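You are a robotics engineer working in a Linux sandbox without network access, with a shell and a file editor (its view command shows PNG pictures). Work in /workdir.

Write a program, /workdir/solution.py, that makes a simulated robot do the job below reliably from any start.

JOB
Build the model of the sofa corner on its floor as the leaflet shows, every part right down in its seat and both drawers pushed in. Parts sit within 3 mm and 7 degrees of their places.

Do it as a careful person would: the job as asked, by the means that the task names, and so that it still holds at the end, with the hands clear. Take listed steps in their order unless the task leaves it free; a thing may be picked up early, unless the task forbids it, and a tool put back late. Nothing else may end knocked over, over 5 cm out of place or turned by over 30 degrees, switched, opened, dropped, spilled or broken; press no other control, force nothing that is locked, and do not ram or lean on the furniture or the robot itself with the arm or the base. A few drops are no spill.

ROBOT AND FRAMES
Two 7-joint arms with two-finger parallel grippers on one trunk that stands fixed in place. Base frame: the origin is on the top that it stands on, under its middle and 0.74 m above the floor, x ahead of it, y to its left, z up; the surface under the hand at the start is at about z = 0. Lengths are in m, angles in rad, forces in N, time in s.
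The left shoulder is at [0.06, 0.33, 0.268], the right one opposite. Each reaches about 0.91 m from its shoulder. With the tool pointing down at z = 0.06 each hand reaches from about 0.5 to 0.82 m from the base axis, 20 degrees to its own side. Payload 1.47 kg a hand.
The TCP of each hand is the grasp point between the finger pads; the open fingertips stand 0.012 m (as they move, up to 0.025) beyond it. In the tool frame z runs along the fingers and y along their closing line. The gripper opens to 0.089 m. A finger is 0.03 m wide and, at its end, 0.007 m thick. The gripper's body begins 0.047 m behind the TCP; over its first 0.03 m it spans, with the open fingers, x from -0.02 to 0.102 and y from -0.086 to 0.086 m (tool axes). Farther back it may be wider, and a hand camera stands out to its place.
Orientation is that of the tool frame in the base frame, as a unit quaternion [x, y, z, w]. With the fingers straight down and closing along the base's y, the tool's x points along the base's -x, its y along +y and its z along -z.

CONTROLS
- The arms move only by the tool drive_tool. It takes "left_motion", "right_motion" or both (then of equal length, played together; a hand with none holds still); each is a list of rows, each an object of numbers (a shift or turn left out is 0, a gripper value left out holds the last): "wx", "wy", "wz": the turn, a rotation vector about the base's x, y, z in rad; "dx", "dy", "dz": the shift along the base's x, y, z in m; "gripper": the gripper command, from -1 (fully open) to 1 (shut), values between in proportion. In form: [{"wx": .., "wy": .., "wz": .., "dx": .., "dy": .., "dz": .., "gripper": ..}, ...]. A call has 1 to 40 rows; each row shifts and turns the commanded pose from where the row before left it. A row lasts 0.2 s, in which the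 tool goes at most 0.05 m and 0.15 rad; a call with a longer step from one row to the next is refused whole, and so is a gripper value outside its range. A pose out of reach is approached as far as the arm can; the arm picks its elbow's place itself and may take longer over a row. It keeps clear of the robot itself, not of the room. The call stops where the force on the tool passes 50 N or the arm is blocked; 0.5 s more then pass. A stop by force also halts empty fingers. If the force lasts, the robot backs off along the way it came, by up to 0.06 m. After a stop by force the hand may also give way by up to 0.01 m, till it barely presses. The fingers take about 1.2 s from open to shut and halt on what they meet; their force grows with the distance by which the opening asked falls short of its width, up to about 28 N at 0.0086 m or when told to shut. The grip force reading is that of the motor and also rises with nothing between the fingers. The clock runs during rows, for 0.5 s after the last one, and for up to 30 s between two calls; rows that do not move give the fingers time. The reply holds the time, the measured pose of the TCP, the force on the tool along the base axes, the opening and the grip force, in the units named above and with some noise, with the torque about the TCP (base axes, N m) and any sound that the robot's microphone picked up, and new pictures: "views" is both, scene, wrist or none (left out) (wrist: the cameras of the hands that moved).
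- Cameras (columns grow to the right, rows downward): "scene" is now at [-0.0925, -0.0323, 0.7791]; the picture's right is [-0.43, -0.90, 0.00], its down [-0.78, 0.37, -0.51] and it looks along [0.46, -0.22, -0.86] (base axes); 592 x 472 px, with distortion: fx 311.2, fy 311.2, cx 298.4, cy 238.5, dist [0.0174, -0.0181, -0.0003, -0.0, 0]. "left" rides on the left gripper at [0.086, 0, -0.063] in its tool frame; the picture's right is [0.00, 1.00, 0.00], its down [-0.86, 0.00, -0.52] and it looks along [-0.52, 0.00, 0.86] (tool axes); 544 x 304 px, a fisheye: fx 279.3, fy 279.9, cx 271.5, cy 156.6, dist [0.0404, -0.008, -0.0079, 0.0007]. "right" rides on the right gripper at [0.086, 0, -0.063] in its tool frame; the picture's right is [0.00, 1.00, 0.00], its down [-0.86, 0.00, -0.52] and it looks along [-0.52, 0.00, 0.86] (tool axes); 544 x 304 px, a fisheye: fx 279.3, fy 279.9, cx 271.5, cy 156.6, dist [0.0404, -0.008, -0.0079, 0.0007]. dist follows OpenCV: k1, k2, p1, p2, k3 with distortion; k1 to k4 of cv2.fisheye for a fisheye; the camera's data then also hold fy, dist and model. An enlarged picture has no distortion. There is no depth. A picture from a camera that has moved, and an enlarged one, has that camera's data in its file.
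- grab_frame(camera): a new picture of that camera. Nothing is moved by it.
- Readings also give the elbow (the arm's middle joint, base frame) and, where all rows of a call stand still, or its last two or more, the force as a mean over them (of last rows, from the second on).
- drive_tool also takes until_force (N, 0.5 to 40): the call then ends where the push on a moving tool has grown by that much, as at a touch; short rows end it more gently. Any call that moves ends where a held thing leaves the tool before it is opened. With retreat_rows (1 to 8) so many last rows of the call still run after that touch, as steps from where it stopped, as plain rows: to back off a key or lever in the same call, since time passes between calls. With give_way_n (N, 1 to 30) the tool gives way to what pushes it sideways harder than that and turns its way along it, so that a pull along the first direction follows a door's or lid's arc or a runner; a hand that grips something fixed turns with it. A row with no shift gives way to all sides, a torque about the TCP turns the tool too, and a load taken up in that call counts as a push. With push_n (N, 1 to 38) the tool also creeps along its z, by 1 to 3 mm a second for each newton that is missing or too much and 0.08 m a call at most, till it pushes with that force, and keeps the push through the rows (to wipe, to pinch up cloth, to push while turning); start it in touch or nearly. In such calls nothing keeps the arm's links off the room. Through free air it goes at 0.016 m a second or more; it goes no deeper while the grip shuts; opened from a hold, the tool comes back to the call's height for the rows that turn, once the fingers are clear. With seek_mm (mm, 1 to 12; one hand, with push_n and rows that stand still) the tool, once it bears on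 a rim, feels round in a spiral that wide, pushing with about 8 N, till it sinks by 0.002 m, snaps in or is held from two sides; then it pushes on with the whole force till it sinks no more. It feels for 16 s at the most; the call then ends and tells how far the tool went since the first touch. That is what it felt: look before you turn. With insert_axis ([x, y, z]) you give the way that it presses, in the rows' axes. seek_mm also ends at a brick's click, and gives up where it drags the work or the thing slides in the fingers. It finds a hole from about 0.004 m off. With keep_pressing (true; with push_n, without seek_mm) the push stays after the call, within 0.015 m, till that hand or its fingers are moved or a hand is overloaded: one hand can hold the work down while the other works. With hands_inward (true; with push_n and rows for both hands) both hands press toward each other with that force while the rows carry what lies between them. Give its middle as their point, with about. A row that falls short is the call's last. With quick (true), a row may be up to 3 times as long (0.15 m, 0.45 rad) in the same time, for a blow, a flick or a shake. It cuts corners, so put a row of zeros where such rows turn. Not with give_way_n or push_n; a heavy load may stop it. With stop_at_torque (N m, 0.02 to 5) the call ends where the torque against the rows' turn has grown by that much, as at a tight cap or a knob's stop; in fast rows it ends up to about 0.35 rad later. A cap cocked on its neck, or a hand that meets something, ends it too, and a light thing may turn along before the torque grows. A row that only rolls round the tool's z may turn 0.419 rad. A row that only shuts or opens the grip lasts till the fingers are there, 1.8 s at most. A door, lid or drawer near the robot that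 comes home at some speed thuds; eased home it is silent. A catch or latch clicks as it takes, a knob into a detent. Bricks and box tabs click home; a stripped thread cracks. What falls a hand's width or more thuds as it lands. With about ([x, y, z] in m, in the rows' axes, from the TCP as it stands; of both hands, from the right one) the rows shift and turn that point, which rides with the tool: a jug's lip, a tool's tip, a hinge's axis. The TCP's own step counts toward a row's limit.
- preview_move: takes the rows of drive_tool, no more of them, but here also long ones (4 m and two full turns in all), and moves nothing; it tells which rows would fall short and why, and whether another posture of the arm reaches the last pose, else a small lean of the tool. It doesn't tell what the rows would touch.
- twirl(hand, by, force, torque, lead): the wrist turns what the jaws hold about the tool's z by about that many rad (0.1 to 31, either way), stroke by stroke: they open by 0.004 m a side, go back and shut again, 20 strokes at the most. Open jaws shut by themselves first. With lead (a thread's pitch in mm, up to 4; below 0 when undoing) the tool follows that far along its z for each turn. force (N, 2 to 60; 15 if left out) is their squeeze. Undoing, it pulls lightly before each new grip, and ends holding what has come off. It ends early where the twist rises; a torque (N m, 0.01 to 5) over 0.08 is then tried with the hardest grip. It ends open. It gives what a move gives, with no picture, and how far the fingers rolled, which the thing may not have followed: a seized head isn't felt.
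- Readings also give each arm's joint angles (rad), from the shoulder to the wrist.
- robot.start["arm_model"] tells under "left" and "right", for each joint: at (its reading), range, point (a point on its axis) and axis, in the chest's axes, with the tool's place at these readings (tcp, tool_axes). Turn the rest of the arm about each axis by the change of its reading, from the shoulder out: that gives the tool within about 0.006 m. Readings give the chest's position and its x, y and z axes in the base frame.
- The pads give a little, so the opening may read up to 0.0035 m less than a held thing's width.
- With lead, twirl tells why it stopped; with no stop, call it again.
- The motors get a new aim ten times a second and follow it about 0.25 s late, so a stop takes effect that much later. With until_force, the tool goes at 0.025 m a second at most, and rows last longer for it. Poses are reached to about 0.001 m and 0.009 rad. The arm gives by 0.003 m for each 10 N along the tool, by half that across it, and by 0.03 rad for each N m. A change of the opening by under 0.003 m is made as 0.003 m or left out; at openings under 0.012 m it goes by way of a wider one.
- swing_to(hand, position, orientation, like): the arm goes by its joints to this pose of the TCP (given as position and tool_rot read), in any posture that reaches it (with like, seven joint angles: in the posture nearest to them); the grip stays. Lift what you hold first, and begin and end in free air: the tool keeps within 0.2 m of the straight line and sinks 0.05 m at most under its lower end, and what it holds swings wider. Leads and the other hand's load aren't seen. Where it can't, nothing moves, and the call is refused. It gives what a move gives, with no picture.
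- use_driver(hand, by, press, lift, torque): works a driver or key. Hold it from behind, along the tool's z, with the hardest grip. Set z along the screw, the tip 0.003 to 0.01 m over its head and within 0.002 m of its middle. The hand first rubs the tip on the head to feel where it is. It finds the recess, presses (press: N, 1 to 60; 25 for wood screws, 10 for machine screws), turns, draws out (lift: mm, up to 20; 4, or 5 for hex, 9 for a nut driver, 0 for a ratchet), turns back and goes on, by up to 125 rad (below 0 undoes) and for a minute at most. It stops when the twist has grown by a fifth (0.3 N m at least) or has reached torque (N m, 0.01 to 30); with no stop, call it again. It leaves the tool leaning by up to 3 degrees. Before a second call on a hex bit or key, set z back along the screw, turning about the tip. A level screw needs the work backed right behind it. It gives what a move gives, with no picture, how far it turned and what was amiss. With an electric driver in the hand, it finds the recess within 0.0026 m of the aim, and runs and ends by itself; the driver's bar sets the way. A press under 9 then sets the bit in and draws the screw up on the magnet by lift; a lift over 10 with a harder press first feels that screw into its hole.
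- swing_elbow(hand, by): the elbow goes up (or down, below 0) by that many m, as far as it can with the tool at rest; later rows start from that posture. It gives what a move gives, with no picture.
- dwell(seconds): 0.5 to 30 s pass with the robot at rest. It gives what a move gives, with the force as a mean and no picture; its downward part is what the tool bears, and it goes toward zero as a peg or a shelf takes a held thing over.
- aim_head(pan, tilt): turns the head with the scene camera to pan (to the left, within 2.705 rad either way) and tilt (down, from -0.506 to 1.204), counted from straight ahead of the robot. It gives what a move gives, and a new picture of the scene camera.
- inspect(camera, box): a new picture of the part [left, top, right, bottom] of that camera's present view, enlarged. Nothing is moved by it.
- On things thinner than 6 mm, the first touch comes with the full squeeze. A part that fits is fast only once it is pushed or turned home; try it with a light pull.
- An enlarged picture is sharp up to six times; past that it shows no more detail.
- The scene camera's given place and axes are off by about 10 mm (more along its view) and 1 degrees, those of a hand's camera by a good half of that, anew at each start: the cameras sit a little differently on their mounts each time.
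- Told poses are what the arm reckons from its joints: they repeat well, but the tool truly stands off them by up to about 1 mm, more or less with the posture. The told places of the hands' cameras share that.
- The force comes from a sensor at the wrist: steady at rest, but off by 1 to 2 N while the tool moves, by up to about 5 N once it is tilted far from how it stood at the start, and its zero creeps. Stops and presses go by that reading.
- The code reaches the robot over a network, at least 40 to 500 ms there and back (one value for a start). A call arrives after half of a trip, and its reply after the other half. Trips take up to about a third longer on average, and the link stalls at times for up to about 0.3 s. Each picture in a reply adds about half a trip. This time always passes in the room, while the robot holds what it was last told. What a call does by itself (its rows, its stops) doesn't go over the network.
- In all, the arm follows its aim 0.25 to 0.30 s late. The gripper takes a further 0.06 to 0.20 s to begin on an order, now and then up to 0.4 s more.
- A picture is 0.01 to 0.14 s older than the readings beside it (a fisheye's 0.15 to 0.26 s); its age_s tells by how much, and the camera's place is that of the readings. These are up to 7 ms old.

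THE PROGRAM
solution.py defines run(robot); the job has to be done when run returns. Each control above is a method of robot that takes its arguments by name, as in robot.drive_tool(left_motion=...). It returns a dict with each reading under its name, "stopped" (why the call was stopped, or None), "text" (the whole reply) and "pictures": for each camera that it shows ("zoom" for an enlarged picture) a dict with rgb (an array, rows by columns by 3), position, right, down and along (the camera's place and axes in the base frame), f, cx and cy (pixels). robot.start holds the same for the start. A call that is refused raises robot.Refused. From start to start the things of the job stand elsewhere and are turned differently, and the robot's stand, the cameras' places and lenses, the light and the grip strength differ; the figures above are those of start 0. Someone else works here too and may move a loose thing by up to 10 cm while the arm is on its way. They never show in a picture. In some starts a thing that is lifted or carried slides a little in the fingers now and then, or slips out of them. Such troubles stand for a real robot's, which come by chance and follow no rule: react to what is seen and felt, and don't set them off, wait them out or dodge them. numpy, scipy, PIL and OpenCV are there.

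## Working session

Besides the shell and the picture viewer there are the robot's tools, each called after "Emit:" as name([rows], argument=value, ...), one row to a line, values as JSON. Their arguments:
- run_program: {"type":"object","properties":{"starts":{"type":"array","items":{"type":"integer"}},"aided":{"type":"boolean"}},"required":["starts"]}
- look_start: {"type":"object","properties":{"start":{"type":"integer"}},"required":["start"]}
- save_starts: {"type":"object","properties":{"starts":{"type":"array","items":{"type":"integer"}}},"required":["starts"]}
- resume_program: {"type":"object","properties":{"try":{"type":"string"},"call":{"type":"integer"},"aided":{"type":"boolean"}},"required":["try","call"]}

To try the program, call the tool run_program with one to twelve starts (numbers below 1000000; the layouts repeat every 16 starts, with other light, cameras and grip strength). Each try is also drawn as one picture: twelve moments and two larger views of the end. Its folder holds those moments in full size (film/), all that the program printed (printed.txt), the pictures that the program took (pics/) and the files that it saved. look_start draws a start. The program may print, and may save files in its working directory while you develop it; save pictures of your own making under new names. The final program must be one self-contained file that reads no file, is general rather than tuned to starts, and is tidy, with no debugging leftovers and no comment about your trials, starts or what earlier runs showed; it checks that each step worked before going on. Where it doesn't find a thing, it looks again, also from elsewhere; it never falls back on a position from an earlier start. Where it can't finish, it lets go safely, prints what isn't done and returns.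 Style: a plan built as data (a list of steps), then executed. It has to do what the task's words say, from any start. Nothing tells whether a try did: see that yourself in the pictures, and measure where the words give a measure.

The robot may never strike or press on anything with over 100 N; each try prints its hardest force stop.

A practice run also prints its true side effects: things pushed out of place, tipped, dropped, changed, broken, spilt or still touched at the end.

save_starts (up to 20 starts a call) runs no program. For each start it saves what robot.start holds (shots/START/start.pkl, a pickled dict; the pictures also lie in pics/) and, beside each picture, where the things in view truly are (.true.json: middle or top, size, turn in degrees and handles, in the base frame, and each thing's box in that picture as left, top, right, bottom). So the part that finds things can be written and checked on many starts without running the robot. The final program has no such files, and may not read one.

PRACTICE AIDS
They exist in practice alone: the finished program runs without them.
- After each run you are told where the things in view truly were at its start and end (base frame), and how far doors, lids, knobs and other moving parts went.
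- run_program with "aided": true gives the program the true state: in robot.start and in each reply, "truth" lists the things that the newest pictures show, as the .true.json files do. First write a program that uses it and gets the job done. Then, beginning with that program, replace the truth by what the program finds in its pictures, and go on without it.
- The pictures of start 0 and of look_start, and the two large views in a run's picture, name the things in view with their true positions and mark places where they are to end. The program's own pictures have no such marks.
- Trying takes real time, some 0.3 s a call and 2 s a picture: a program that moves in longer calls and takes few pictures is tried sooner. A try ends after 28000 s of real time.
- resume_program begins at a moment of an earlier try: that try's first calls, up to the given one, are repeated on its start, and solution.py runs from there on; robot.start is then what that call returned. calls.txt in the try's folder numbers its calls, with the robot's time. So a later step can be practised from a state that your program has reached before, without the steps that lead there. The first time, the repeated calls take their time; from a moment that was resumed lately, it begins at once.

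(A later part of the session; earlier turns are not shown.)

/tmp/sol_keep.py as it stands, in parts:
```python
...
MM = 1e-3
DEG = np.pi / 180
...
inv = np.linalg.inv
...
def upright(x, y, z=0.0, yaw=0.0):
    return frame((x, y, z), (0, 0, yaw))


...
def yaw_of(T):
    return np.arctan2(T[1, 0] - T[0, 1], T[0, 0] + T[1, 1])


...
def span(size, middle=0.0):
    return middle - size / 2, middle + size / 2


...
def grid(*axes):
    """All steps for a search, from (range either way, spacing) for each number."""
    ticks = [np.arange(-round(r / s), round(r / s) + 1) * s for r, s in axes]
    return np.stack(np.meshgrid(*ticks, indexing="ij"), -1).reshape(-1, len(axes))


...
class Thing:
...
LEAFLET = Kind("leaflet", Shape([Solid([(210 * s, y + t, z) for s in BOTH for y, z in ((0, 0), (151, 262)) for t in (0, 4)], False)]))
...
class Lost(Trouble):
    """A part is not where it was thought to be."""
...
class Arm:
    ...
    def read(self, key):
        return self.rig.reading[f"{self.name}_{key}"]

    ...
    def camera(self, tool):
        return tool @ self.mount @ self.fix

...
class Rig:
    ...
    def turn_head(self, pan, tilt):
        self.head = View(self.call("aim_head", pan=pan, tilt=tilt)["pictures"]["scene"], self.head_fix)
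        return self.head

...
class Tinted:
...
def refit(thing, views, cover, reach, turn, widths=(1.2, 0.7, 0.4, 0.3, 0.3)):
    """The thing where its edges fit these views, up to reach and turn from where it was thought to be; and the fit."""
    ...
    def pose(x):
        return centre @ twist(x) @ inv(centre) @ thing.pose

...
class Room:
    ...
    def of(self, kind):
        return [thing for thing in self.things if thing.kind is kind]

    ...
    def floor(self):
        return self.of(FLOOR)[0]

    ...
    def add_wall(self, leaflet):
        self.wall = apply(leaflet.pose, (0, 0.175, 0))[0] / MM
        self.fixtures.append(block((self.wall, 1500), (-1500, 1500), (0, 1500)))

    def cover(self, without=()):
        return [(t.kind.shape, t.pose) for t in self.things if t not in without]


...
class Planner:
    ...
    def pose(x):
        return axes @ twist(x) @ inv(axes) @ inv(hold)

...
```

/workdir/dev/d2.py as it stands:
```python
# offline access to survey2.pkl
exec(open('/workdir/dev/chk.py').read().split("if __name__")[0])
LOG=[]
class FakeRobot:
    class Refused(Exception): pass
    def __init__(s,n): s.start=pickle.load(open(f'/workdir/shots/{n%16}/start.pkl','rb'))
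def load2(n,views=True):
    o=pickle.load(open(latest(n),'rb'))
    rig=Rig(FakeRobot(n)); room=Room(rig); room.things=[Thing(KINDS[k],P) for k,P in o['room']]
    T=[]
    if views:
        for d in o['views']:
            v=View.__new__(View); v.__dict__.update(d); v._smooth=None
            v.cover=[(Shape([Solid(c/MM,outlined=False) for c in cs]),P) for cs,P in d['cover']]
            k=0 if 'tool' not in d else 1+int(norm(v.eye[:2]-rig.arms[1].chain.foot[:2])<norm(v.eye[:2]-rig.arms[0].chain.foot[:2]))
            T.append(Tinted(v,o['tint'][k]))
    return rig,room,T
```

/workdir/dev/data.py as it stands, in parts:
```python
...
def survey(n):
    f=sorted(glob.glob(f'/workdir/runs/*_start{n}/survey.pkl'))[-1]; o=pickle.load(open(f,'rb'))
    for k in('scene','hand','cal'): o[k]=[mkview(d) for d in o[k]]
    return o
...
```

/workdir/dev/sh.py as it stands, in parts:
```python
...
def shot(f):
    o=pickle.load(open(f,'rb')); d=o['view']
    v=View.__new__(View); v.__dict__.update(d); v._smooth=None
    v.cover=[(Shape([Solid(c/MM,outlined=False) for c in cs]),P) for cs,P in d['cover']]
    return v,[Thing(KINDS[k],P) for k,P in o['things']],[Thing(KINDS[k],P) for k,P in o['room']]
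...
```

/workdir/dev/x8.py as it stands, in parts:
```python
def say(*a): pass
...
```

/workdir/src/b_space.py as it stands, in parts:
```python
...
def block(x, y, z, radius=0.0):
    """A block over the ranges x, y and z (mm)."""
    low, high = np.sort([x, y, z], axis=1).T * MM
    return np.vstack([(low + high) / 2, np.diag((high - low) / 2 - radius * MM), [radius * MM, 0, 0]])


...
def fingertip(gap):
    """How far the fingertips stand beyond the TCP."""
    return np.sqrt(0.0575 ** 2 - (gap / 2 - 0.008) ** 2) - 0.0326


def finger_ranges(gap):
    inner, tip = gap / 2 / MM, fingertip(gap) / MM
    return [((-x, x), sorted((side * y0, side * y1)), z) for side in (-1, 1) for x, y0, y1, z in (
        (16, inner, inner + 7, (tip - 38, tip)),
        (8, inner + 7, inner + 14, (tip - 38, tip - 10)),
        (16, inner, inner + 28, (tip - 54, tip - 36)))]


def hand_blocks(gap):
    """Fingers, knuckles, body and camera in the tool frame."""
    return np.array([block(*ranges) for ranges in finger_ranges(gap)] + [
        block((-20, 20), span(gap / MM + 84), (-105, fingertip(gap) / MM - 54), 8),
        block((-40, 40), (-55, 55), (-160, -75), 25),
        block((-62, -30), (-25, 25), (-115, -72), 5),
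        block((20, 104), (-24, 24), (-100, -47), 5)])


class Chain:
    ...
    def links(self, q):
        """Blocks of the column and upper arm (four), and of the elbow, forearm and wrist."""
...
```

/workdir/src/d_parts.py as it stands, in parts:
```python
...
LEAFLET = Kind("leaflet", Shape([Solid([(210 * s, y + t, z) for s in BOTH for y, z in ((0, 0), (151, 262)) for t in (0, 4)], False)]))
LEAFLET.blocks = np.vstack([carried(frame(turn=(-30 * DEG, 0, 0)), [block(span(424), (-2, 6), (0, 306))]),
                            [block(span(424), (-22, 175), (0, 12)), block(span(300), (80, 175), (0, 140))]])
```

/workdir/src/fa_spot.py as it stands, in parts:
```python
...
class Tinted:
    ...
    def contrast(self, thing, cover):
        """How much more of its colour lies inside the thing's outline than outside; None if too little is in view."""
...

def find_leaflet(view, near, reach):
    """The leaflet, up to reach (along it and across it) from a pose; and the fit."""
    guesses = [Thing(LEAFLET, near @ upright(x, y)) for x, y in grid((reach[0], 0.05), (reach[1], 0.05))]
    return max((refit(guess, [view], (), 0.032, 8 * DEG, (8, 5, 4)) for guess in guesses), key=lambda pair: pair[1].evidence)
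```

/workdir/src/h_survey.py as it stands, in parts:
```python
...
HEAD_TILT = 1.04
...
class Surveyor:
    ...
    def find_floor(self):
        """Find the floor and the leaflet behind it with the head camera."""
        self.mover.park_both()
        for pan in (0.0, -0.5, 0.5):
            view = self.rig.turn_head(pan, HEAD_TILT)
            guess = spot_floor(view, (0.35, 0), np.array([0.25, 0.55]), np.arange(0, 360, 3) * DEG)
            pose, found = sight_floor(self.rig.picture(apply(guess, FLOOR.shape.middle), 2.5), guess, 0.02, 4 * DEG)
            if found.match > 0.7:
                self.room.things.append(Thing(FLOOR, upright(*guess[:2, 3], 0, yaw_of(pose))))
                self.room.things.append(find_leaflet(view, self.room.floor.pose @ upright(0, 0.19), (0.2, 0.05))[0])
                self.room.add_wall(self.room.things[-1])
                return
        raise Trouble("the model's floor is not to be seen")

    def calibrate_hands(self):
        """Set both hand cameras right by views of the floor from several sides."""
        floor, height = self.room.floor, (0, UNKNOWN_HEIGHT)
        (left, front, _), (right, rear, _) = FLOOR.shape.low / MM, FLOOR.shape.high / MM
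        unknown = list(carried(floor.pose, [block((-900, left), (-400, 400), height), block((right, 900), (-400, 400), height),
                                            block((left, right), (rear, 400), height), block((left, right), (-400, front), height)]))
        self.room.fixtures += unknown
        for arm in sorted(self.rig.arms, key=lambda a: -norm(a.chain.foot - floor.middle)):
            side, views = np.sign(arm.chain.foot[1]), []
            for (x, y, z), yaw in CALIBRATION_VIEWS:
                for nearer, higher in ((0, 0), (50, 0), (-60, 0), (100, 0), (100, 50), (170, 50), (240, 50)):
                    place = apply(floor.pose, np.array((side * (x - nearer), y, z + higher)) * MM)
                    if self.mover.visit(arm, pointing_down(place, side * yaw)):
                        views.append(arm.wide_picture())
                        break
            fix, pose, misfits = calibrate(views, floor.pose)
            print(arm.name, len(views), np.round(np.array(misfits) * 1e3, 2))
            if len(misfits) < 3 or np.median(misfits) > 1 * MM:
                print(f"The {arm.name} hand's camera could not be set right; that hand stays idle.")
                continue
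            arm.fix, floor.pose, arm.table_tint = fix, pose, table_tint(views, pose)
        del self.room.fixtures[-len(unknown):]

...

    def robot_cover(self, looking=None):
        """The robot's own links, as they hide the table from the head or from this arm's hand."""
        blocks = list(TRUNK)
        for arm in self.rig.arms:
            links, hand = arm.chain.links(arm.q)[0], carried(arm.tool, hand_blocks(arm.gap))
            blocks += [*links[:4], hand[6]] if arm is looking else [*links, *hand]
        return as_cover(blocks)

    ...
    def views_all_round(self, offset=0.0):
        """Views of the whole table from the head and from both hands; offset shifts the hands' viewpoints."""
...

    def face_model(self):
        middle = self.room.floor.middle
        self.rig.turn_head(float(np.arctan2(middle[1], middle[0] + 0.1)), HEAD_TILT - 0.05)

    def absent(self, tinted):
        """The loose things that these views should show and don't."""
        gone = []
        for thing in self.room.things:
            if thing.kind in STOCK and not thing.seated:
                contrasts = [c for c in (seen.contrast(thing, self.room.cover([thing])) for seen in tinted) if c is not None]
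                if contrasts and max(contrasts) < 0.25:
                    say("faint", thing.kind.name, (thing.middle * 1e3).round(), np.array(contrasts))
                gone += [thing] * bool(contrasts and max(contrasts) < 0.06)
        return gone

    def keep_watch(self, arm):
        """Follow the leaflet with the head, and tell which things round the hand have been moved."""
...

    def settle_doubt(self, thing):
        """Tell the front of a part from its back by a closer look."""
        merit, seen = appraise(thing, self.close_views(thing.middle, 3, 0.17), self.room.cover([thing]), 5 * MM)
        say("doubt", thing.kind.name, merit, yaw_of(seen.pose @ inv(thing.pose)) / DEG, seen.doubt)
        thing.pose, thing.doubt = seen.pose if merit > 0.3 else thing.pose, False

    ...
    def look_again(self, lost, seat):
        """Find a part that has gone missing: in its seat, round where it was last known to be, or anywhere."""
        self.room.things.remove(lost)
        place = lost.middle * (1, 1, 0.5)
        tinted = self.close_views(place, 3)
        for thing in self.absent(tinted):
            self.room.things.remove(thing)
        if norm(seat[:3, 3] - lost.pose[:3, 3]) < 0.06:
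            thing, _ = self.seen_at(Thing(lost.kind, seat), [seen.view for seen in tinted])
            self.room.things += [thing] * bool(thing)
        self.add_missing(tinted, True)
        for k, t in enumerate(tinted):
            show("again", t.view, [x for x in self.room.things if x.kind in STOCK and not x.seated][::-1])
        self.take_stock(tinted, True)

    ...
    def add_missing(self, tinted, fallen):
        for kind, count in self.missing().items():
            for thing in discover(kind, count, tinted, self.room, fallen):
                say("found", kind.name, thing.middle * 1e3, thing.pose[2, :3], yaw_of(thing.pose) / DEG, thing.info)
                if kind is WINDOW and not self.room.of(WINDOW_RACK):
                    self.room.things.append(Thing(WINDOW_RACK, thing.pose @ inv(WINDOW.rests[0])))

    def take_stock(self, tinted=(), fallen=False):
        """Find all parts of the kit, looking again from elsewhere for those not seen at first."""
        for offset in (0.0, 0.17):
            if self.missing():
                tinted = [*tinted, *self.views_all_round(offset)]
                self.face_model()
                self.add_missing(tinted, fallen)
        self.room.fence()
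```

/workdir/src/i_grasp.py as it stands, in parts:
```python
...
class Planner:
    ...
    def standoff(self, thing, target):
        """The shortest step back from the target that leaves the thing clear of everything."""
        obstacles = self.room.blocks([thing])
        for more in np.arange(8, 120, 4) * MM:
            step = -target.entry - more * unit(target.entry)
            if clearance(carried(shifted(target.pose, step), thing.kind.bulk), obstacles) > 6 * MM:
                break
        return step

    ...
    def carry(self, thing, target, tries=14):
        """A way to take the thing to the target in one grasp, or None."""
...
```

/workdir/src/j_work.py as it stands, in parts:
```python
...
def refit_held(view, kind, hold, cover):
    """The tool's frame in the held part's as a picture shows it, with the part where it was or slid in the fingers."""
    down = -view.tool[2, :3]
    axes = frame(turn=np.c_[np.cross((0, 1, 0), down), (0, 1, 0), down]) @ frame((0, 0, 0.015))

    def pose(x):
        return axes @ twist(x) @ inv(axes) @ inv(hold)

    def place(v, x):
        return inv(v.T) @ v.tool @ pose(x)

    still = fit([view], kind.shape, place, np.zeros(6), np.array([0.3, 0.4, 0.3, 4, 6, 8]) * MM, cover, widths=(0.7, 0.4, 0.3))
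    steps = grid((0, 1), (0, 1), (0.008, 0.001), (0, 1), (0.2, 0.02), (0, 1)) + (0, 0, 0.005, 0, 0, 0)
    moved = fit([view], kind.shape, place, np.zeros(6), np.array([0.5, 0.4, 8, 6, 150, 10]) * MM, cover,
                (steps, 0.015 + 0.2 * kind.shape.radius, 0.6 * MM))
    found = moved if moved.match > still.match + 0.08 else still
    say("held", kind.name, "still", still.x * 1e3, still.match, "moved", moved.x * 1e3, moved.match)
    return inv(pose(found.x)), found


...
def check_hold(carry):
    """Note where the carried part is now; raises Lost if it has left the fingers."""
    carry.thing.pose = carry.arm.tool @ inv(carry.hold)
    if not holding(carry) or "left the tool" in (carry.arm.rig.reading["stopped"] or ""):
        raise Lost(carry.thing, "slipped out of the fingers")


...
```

```bash
cd /workdir && cat dev/sh.py; cat > dev/q8.py <<'E'
exec(open('/workdir/dev/sh.py').read().split("if __name__")[0])
import glob
for s in (2,4,9):
    f=sorted(glob.glob(f'/workdir/runs/022_start{s}/s*_head_*.pkl'))[0]
    o=pickle.load(open(f,'rb')); room=dict((k,P) for k,P in o['room'])
    L=Thing(LEAFLET,o['things'][0][1]); F=room['floor']
    rel=inv(F)@L.pose; print(s,'leaflet rel floor',rel[:3,3]*1e3,yaw_of(rel)/DEG)
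    for g in sorted(glob.glob(f'/workdir/runs/022_start{s}/s*_again_*.pkl')+glob.glob(f'/workdir/runs/022_start{s}/s*_wide_*.pkl'))[:40]:
        v=shot(g)[0]
        t,r=refit(L,[v],(),0.02,3*DEG,(8,5,4))
        if r.seen>0.15: print('   ',g[-22:],(t.middle-L.middle)*1e3,round(yaw_of(t.pose@inv(L.pose))/DEG,1),round(r.match,2),round(r.seen,2))
E
python dev/q8.py 2>&1 | head -50
```

```text
# load debug shots
exec(open('/workdir/dev/d2.py').read())
def shot(f):
    o=pickle.load(open(f,'rb')); d=o['view']
    v=View.__new__(View); v.__dict__.update(d); v._smooth=None
    v.cover=[(Shape([Solid(c/MM,outlined=False) for c in cs]),P) for cs,P in d['cover']]
    return v,[Thing(KINDS[k],P) for k,P in o['things']],[Thing(KINDS[k],P) for k,P in o['room']]
def shots(run,pat): return sorted(glob.glob(f'/workdir/runs/{run}/s*{pat}*.pkl'))
2 leaflet rel floor [ 64.44 200.13   0.  ] -0.45048062896728747
    082_wide_lampshade.pkl [43.19  8.54  0.  ] -2.0 0.88 0.31
    /s130_wide_legrack.pkl [-0.62  5.96  0.  ] 0.1 0.99 0.18
4 leaflet rel floor [108.3 190.6   0. ] 3.5430580342216196
    rt4/s117_wide_vase.pkl [-3.37  8.82  0.  ] 0.1 0.99 0.27
    t4/s127_again_vase.pkl [1.15 5.11 0.  ] 1.3 0.96 0.33
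    t4/s133_again_vase.pkl [2.78 8.99 0.  ] 0.1 0.99 0.34
    t4/s139_again_vase.pkl [2.58 8.77 0.  ] 0.1 0.99 0.34
    t4/s143_again_vase.pkl [3.16 9.55 0.  ] 0.1 0.99 0.34
    t4/s147_again_vase.pkl [2.31 8.1  0.  ] 0.1 0.99 0.34
9 leaflet rel floor [ 43.28 189.62   0.  ] 0.8611110747787745
    art9/s020_wide_leg.pkl [-5.12 -5.94  0.  ] 0.2 0.99 0.23
    18_again_sideboard.pkl [ 2.36  0.14 -0.  ] 0.3 1.0 0.22
    19_again_sideboard.pkl [ 2.21 13.84  0.  ] 2.6 0.95 0.28
    25_again_sideboard.pkl [ 2.39 -0.03  0.  ] 0.3 1.0 0.22
    26_again_sideboard.pkl [ 5.11 14.42  0.  ] 2.3 0.96 0.28
    /s154_wide_legrack.pkl [-1.86  7.72  0.  ] 0.4 1.0 0.18
```

```bash
cd /workdir && cat > dev/stat.py <<'E'
import re,glob,sys,numpy as np
np.set_printoptions(precision=1,suppress=True,linewidth=170)
def arr(s): return np.array([float(x) for x in s.split()])
for f in sorted(g for p in sys.argv[1:] for g in glob.glob(f'/workdir/runs/{p}*/log.txt')):
    for l in open(f):
        m=re.match(r'held (.*) still \[(.*?)\] (\S+) moved \[(.*?)\] (\S+)',l)
        if m and (float(m[5])>float(m[3])+0.08 or max(float(m[3]),float(m[5]))<0.75): print(f.split('/')[-2],m[1],m[3],'->',m[5],arr(m[4]))
E
python dev/stat.py 01 02; cat src/c_view.py src/f_sight.py
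```

```text
020_start9 leg 0.56 -> 0.98 [-0.1 -0.1 -1.7  0.2 -8.5 -0. ]
020_start9 base 0.39 -> 0.98 [-0.2 -0.   7.3  0.8  4.2 -1.3]
020_start9 pad 0.19 -> 0.96 [  0.4  -0.1   4.6  -0.1 -58.7  -0.6]
020_start9 pad 0.38 -> 0.96 [ 0.1 -0.1  3.3  0.6 27.1  1. ]
021_start0 trestle 0.71 -> 0.79 [ 0.3 -0.   0.   1.6 -5.6 -0.6]
021_start0 trestle 0.70 -> 0.80 [  0.2   0.    0.3   1.  -24.2   0.2]
021_start4 leg 0.69 -> 0.91 [ -0.1   0.2   1.1   8.  -40.2  -0.4]
021_start4 leg 0.56 -> 0.71 [  -0.1   -0.1    1.6    0.7 -103.8    0.6]
021_start4 pad 0.38 -> 0.95 [ 0.1 -0.1  2.8 -0.8 -0.6 -1.4]
021_start9 pad 0.22 -> 0.90 [ -0.4   0.1   6.2  -0.8 -77.4   1.3]
021_start9 lamp stand 0.59 -> 0.81 [  0.    0.    1.7  -2.4 -15.9  -0. ]
021_start9 drawer 0.75 -> 0.98 [-0.2  0.   0.8  0.5 36.8 -0.3]
021_start9 drawer 0.73 -> 0.88 [ -0.   -0.    0.7  -3.2 -50.    1.8]
021_start9 drawer 0.72 -> 0.88 [  0.   -0.1  -1.5   2.1 109.5  -3.2]
021_start9 drawer 0.61 -> 0.91 [-0.1 -0.   1.6 -0.8 21.4 -3.1]
021_start9 drawer 0.74 -> 0.83 [-0.1 -0.   2.2  0.3 79.2 -0.6]
021_start9 drawer 0.89 -> 0.99 [  0.3  -0.   -1.4  -0.1 -55.8   0.1]
022_start0 pad 0.78 -> 0.94 [  0.5  -0.2  -0.3   0.4 -12.4   0.5]
022_start0 trestle 0.76 -> 0.86 [  0.1   0.   -0.2  -1.  -23.7   2.4]
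022_start0 trestle 0.69 -> 0.81 [  0.3  -0.    0.1  -0.3 -49.5   0.8]
022_start0 lamp stand 0.57 -> 0.74 [ 0.  -0.1  0.6  1.8 -7.7 -0. ]
022_start2 trestle 0.38 -> 0.86 [ 0.   0.1  6.9 -0.1 -4.6 -0.7]
022_start2 trestle 0.61 -> 0.74 [  0.6  -0.    0.   -0.3 -12.5  -0.6]
022_start4 leg 0.59 -> 0.90 [  -0.1   -0.1    1.5    0.5 -103.4    0.3]
022_start4 pad 0.34 -> 0.87 [  0.    0.    5.5  -1.7 -13.9  -2. ]
022_start9 lamp stand 0.73 -> 0.73 [-0.  -0.   0.4 -0.6 -2.6  0. ]
022_start9 drawer 0.48 -> 0.81 [ 0.   0.  -0.3  0.  27.6 -0.1]


# ---------------------------------------------------------------------------
# Pictures, and the fit of shapes to their edges
# ---------------------------------------------------------------------------

class View:
    """A picture with its camera; fix is the camera's true frame in its told one."""

    def __init__(self, picture, fix=np.eye(4), cover=()):
        self.rgb = picture.get("rgb")
        self.size = np.array(self.rgb.shape[1::-1])
        axes = np.array([picture["right"], picture["down"], picture["along"]]).T
        self.told = frame(picture["position"], Rotation.from_matrix(axes).as_matrix())
        self.T = self.told @ fix
        self.focal = np.array([picture["f"], picture.get("fy", picture["f"])])
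        self.centre = np.array([picture["cx"], picture["cy"]])
        self.lens, self.dist = picture.get("model"), picture.get("dist")
        self.cover = list(cover)
        self.bounds = np.array([(0, 0), self.size - 1], float)
        self._smooth = None

    @property
    def eye(self):
        return self.T[:3, 3]

    def pixel(self, local):
        """Pixels of points given in the camera's frame."""
        side, depth = local[..., :2], local[..., 2:]
        if self.lens == "fisheye":
            off = np.maximum(norm(side, axis=-1, keepdims=True), 1e-9)
            angle = np.arctan2(off, depth)
            plane = side / off * angle * np.polyval([*self.dist[3::-1], 1], np.minimum(angle ** 2, 1.7))
        else:
            plane = side / np.maximum(depth, 1e-4)
            if self.lens:
                plane = plane * np.polyval([*self.dist[1::-1], 1], np.minimum(dot(plane, plane), 2))[..., None]
        return plane * self.focal + self.centre

    def project(self, points):
        return self.pixel(apply(inv(self.T), points))

    def holds(self, pixels, margin=0):
        return ((pixels > self.bounds[0] + margin) & (pixels < self.bounds[1] - margin)).all(-1)

    def covered(self, points, cover=()):
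        """Which points lie behind the fingers or other known things."""
        hit = np.zeros(len(points), bool)
        for shape, T in [*self.cover, *cover]:
            hit |= shape.blocks(apply(inv(T), self.eye), apply(inv(T), points))
        return hit

    @property
    def smooth(self):
        if self._smooth is None:
            self._smooth = cv2.GaussianBlur(self.rgb.astype(np.float32), (0, 0), 0.8)
        return self._smooth


def sample(image, pixels):
    pixels = np.atleast_3d(pixels).astype(np.float32) if pixels.ndim == 3 else pixels[None].astype(np.float32)
    return cv2.remap(image, pixels[..., 0], pixels[..., 1], cv2.INTER_LINEAR, borderMode=cv2.BORDER_REPLICATE)


class Edges:
    """The contour of a shape in one view, with the picture's edge strength across it."""

    def __init__(self, view, shape, local, reach, cover=(), count=220):
        eye = inv(local)[:3, 3]
        self.view = view
        self.scale = view.focal[0] / norm(apply(local, shape.middle))
        self.step = max(3 / self.scale, min(shape.radius * 9 / count, 9 / self.scale))
        points, outward, share, kind = shape.contour(eye, self.step)
        pixels = view.pixel(apply(local, points))
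        keep = view.holds(pixels, 3)
        ray = unit(points - eye)
        for side in (-1, 1):
            probes = points + side * 0.7 * MM * outward - 1.5 * MM * ray
            keep[keep] = ~view.covered(apply(view.T @ local, probes[keep]), cover)
        self.seen = share[keep].sum() / max(share.sum(), 1e-9)
        self.points, self.share, self.kind, self.pixels = points[keep], share[keep], kind[keep], pixels[keep]
        tangent = np.cross(outward, ray)[keep]
        along = unit(view.pixel(apply(local, self.points + 1e-4 * tangent)) - self.pixels)
        self.normal = along[:, ::-1] * (1, -1)
        out = view.pixel(apply(local, self.points + 1e-4 * outward[keep])) - self.pixels
        self.normal *= np.sign(dot(self.normal, out))[:, None]
        half = int(reach * self.scale) + 4
        self.offsets = np.arange(-half, half + 1.0)
        self.strength = np.zeros((len(self.points), len(self.offsets)))
        if len(self.points):
            line = self.pixels[:, None] + self.offsets[:, None] * self.normal[:, None]
            colour = sum(sample(view.smooth, line + k * along[:, None]) for k in (-2.0, 0.0, 2.0)) / 3 + 12
            slope = np.gradient(colour, axis=1) / norm(colour.mean(1) + 12, axis=1)[:, None, None]
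            shade = dot(slope, unit(colour))
            tint = norm(slope - shade[..., None] * unit(colour), axis=2)
            self.strength = np.hypot(shade, 4 * tint)
            self.strength[self.kind == HOLE] = np.maximum(shade[self.kind == HOLE], 0)

    def moved(self, local):
        """How far the points go along their normals (pixels) with the shape at another place."""
        return dot(self.view.pixel(apply(local, self.points)) - self.pixels, self.normal)

    def peaks(self, width):
        """Per point the best edge near the contour: its offset and how distinct it is (0 to 1)."""
        s = self.strength
        crest = (s[:, 1:-1] >= s[:, :-2]) & (s[:, 1:-1] > s[:, 2:])
        merit = crest * distinct(s[:, 1:-1]) * np.exp(-0.5 * (self.offsets[1:-1] / width) ** 2)
        rows, best = np.arange(len(s)), merit.argmax(1) + 1
        left, top, right = s[rows, best - 1], s[rows, best], s[rows, best + 1]
        fine = 0.5 * (right - left) / np.maximum(2 * top - left - right, 1e-9)
        return self.offsets[best] + np.clip(fine, -0.5, 0.5), distinct(top) * (merit.max(1) > 0)

    def ridge(self, blur):
        """The edge strength less its surroundings, smoothed by so many pixels."""
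        s = distinct(self.strength).astype(np.float32)
        wide = [cv2.GaussianBlur(s, (2 * int(3 * w) + 1, 1), w, borderType=cv2.BORDER_REPLICATE)
                for w in (blur, 3 * blur + 3)]
        return wide[0] - 0.7 * wide[1]


def distinct(strength):
    return strength ** 2 / (strength ** 2 + 0.016 ** 2)


@dataclass
class Fit:
    x: np.ndarray
    match: float            # share of the contour that lies on an edge of the picture
    seen: float             # share of the contour that is in view
    spread: np.ndarray      # standard error of x
    evidence: float = 0.0   # length of the contour that lies on edges, less that which doesn't (m)


def fit(views, shape, place, x, slack, cover=(), search=None, widths=(1.2, 0.7, 0.4, 0.3, 0.3)):
    """Find the numbers x for which the shape at place(view, x), in the camera's frame, lies on the edges.

    slack tells how far each number may be off, search gives a grid of steps to try first.
    """
    x, slack = np.array(x, float), np.array(slack, float)
    prior = x.copy()

    def linear(reach):
        edges = [Edges(v, shape, place(v, x), reach, cover) for v in views]
        edges = [e for e in edges if len(e.points) > 5]
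        rates = [np.stack([e.moved(place(e.view, x + 1e-4 * d)) for d in np.eye(len(x))], 1) / 1e-4 for e in edges]
        return edges, rates

    if search is not None:
        steps, reach, blur = search
        merit = -0.002 * ((steps / slack) ** 2).sum(1)
        edges, rates = linear(reach)
        for e, rate in zip(edges, rates):
            at = np.clip(np.round(steps @ rate.T - e.offsets[0]), 0, len(e.offsets) - 1).astype(int)
            values = e.ridge(max(1.0, blur * e.scale))[np.arange(len(rate)), at]
            merit += values @ e.share / e.share.sum() / len(edges)
        x += steps[merit.argmax()]
    result = Fit(x, 0.0, 0.0, slack)
    for width in widths:
        edges, rates = linear(3 * width * MM)
        if not edges:
            return Fit(x, 0.0, 0.0, slack)
        soft = np.concatenate([np.full(len(e.points), max(width * MM * e.scale, 1.0)) for e in edges])
        found = [e.peaks(max(width * MM * e.scale, 1.0)) for e in edges]
        offset, clear = (np.concatenate(c) for c in zip(*found))
        share, rate = np.concatenate([e.share for e in edges]), np.vstack(rates)
        step = np.zeros(len(x))
        for _ in range(4):
            weight = 0.3 * share * clear / (1 + ((offset - rate @ step) / (0.7 * soft)) ** 2) ** 2
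            hold = (rate.T * weight) @ rate + np.diag(slack ** -2.0)
            step = np.linalg.solve(hold, (rate.T * weight) @ offset + (prior - x) / slack ** 2)
        x = x + step
        on = clear * (np.abs(offset - rate @ step) < 0.5 + soft)
        length = np.concatenate([e.share * e.step for e in edges])
        result = Fit(x, on @ share / share.sum(), max(e.seen for e in edges), np.sqrt(np.diag(inv(hold))), (2 * on - 1) @ length)
    return result


def grid(*axes):
    """All steps for a search, from (range either way, spacing) for each number."""
    ticks = [np.arange(-round(r / s), round(r / s) + 1) * s for r, s in axes]
    return np.stack(np.meshgrid(*ticks, indexing="ij"), -1).reshape(-1, len(axes))


# ---------------------------------------------------------------------------
# Finding the floor, and setting the cameras right by it
# ---------------------------------------------------------------------------

FLOOR_TOP = FLOOR.shape.high[2]


def plan_view(view, image, low, high, z, cell):
    """The picture as seen from straight above, rows along x and columns along y; and where it is known."""
    x, y = np.meshgrid(np.arange(low[0], high[0], cell), np.arange(low[1], high[1], cell), indexing="ij")
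    local = apply(inv(view.T), np.stack([x, y, np.full_like(x, z)], -1))
    pixels = view.pixel(local)
    return sample(image, pixels), view.holds(pixels) & (local[..., 2] > 0)


def spot_floor(view, middle, reach, yaws):
    """The pose at which the pattern of the floor's dark holes fits the picture best."""
    cell, half = 3 * MM, 85
    low = np.array(middle[:2]) - reach - half * cell
    grey, known = plan_view(view, view.smooth.mean(2), low, 2 * np.array(middle[:2]) - low, FLOOR_TOP, cell)
    around = cv2.morphologyEx(grey, cv2.MORPH_CLOSE, np.ones((21, 21)))
    dark = (np.clip(1.3 - 1.5 * grey / (around + 1), 0, 0.8) * known).astype(np.float32)
    best = (-np.inf, None)
    for yaw in yaws:
        pattern = np.zeros((2 * half + 1, 2 * half + 1), np.float32)
        for hole in FLOOR.shape.holes:
            corners = apply(upright(0, 0, 0, yaw), hole)[:, 1::-1] * MM / cell + half
            cv2.fillConvexPoly(pattern, np.round(corners * 8).astype(np.int32), 1.0, shift=3)
        pattern = cv2.GaussianBlur(pattern, (0, 0), 1.0) - cv2.GaussianBlur(pattern, (0, 0), 5.0)
        _, score, _, (column, row) = cv2.minMaxLoc(cv2.matchTemplate(dark, pattern, cv2.TM_CCORR))
        if score > best[0]:
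            best = score, upright(*(low + (np.array([row, column]) + half) * cell), 0, yaw)
    return best[1]


def fit_freely(view, shape, pose, slack, widths, cover=()):
    """Fit all six freedoms of a pose in one view; returns the pose and the fit."""
    found = fit([view], shape, lambda v, x: inv(v.T) @ pose @ twist(x), np.zeros(6), slack, cover=cover, widths=widths)
    return pose @ twist(found.x), found


def sight_floor(view, guess, reach, turn):
    """The floor's pose in a view of a camera that may still be off by a centimetre, and the fit."""
    pose = spot_floor(view, guess[:3, 3], reach, yaw_of(guess) + grid((turn, 2 * DEG))[:, 0])
    for widths in ((4, 3, 2, 1.5), (1.2, 0.8, 0.6, 0.5)):
        pose, found = fit_freely(view, FLOOR.shape, pose, [0.02] * 3 + [0.04] * 3, widths)
    return pose, found


def solve_fix(sightings, floor, slack):
    """From (told camera, floor in the camera's frame) pairs: the camera's fix, the floor, and the misfit of each."""
    marks = np.array(rectangle(20, -20, 30, 240, 160)) * MM

    def misfits(x):
        true = apply(floor @ upright(x[6], x[7], 0, x[8]), marks)
        return np.array([apply(told @ twist(x[:6]) @ local, marks) - true for told, local in sightings])

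    x = least_squares(lambda x: np.r_[misfits(x).ravel() / (0.3 * MM), x / slack], np.zeros(9), loss="soft_l1", x_scale=MM).x
    return twist(x[:6]), floor @ upright(x[6], x[7], 0, x[8]), norm(misfits(x), axis=2).mean(1)


def calibrate(views, floor):
    """A hand camera's fix from its views of the floor, the high ones first; also the floor and each view's misfit."""
    slack = np.array([0.01] * 3 + [0.015] * 3 + [0.03, 0.03, 0.05])
    fix, sightings = np.eye(4), {}
    for index in [*range(len(views))] * 2:
        view = views[index]
        view.T = view.told @ fix
        if len(sightings) < 3:
            pose, found = sight_floor(view, floor, 0.04, 4 * DEG)
        else:
            pose, found = fit_freely(view, FLOOR.shape, floor, [0.003] * 3 + [0.006] * 3, (1.5, 1.0, 0.7, 0.5, 0.4, 0.3))
        sightings.pop(index, None)
        if found.match > 0.8:
            sightings[index] = view.told, inv(view.T) @ pose
        if sightings:
            fix, floor, misfits = solve_fix(list(sightings.values()), floor, slack)
    return fix, floor, misfits if sightings else []
```

```bash
cd /workdir && python - <<'E'
import re
def sub(f,a,b,n=1):
    s=open(f).read(); assert s.count(a)>=1,(f,a); open(f,'w').write(s.replace(a,b) if n==0 else s.replace(a,b,n))
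sub('src/b_space.py','''(16, inner, inner + 28, (tip - 54, tip - 36)))]''','''(16, inner, inner + 28, (-55, tip - 36)))]''')
sub('src/b_space.py','''        block((-20, 20), span(gap / MM + 84), (-105, fingertip(gap) / MM - 54), 8),
''','''        block((-9, 9), span(0.78 * gap / MM + 105), (-105, fingertip(gap) / MM - 55), 8),
        block((-21, 30), (-50.5, 50.5), (-105, -46.5), 6),
''')
sub('src/h_survey.py','[*links[:4], hand[6]] if','[*links[:4], *hand[6:8]] if')
sub('src/h_survey.py','''        """Find the floor and the leaflet behind it with the head camera."""''','''        """Find the floor with the head camera."""''')
sub('src/h_survey.py','''                self.room.things.append(find_leaflet(view, self.room.floor.pose @ upright(0, 0.19), (0.2, 0.05))[0])
                self.room.add_wall(self.room.things[-1])
''','')
sub('src/h_survey.py','''block((left, right), (rear, 400), height), block((left, right), (-400, front), height)]))''',
'''block((left, right), (rear, 400), height), block((left, right), (-400, front), height),
                                            block((-900, 900), (rear + 150, 400), (0, 900))]))''')
s=open('src/h_survey.py').read()
a=s.index('    def face_model'); b=s.index('    def absent')
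s=s[:a]+s[b:]
a=s.index('    def absent'); b=s.index('    def settle_doubt')
s=s[:a]+'''    def absent(self, tinted):
        """The loose parts that these views should show and don't."""
        gone = []
        for thing in self.room.things:
            if thing.kind.grips and not thing.seated:
                contrasts = [c for c in (seen.contrast(thing, self.room.cover([thing])) for seen in tinted) if c is not None]
                if contrasts and max(contrasts) < 0.25:
                    say("faint", thing.kind.name, (thing.middle * 1e3).round(), np.array(contrasts))
                gone += [thing] * bool(contrasts and max(contrasts) < 0.06)
        return gone

'''+s[b:]
s=s.replace('''                self.face_model()
''','')
s=s.replace('''    def robot_cover(self''','''    def find_leaflet(self):
        """Find the leaflet on its stand behind the floor, and by it the wall."""
        near = self.room.floor.pose @ upright(0.05, 0.19)
        view = self.rig.turn_head(float(np.arctan2(near[1, 3], near[0, 3] + 0.1)), HEAD_TILT - 0.15)
        view.cover = self.robot_cover()
        guesses = [Thing(LEAFLET, near @ upright(x, y)) for x, y in grid((0.2, 0.05), (0.05, 0.05))]
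        leaflet, result = max((refit(guess, [view], (), 0.032, 8 * DEG, (8, 5, 4)) for guess in guesses), key=lambda pair: pair[1].evidence)
        say("leaflet", leaflet.middle * 1e3, result.match, result.seen)
        self.room.things.append(leaflet)
        self.room.add_wall(leaflet)

    def robot_cover(self''')
s=s.replace('''    def take_stock(self, tinted=(), fallen=False):''','''    def survey(self):
        """Take the first stock, and set the leaflet's place right by the same views."""
        tinted, leaflet = self.views_all_round(), self.room.of(LEAFLET)[0]
        found, result = refit(leaflet, [seen.view for seen in tinted], (), 0.012, 3 * DEG, (8, 5, 4))
        say("leaflet", (found.middle - leaflet.middle) * 1e3, result.match)
        leaflet.pose = found.pose
        self.add_missing(tinted, False)
        self.take_stock(tinted, False, (0.17, 0.09))

    def take_stock(self, tinted=(), fallen=True, offsets=(0.0, 0.17)):''')
s=s.replace("        for offset in (0.0, 0.17):\n","        for offset in offsets:\n").replace("self.take_stock(tinted, True)","self.take_stock(tinted)")
open('src/h_survey.py','w').write(s)
s=open('src/fa_spot.py').read(); s=s[:s.index('\n\ndef find_leaflet')]; open('src/fa_spot.py','w').write(s)
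sub('src/d_parts.py','''[block(span(424), (-2, 6), (0, 306))]),
                            [block(span(424), (-22, 175), (0, 12)), block(span(300), (80, 175), (0, 140))]])''','''[block(span(432), (-6, 10), (0, 310))]),
                            [block(span(428), (-22, 175), (0, 12)), block(span(300), (80, 175), (0, 140))]])''')
sub('src/i_grasp.py','for more in np.arange(8, 120, 4) * MM','for more in np.arange(12, 120, 4) * MM')
sub('src/j_work.py','(0.008, 0.001), (0, 1), (0.2, 0.02), (0, 1)) + (0, 0, 0.005, 0, 0, 0)','(0.01, 0.001), (0, 1), (0.2, 0.02), (0, 1)) + (0, 0, 0.007, 0, 0, 0)')
sub('src/j_work.py','(steps, 0.015 + 0.2 * kind.shape.radius','(steps, 0.018 + 0.2 * kind.shape.radius')
sub('src/j_work.py','''        raise Lost(carry.thing, "slipped out''','''        say("slip", carry.arm.gap * 1e3, carry.arm.rig.reading["stopped"], carry.thing.middle * 1e3)
        raise Lost(carry.thing, "slipped out''')
E
sed -n 1,200p src/k_plan.py | grep -n "keep_watch\|take_stock"; ls runs/022_start4/pics | head -5; rm -f pics/m.png; python dev/mont.py pics/m.png 2 1.0 runs/022_start4/s117_wide_vase.jpg runs/026_start4/h1.jpg runs/026_start4/h2.jpg runs/026_start4/h3.jpg
```

```text
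73:        self.surveyor.take_stock()
82:        for thing in self.surveyor.keep_watch(carry.arm) if watchful else ():
90:            self.surveyor.take_stock(fallen=True)
000_left.json
000_left.png
000_right.json
000_right.png
000_scene.json
```

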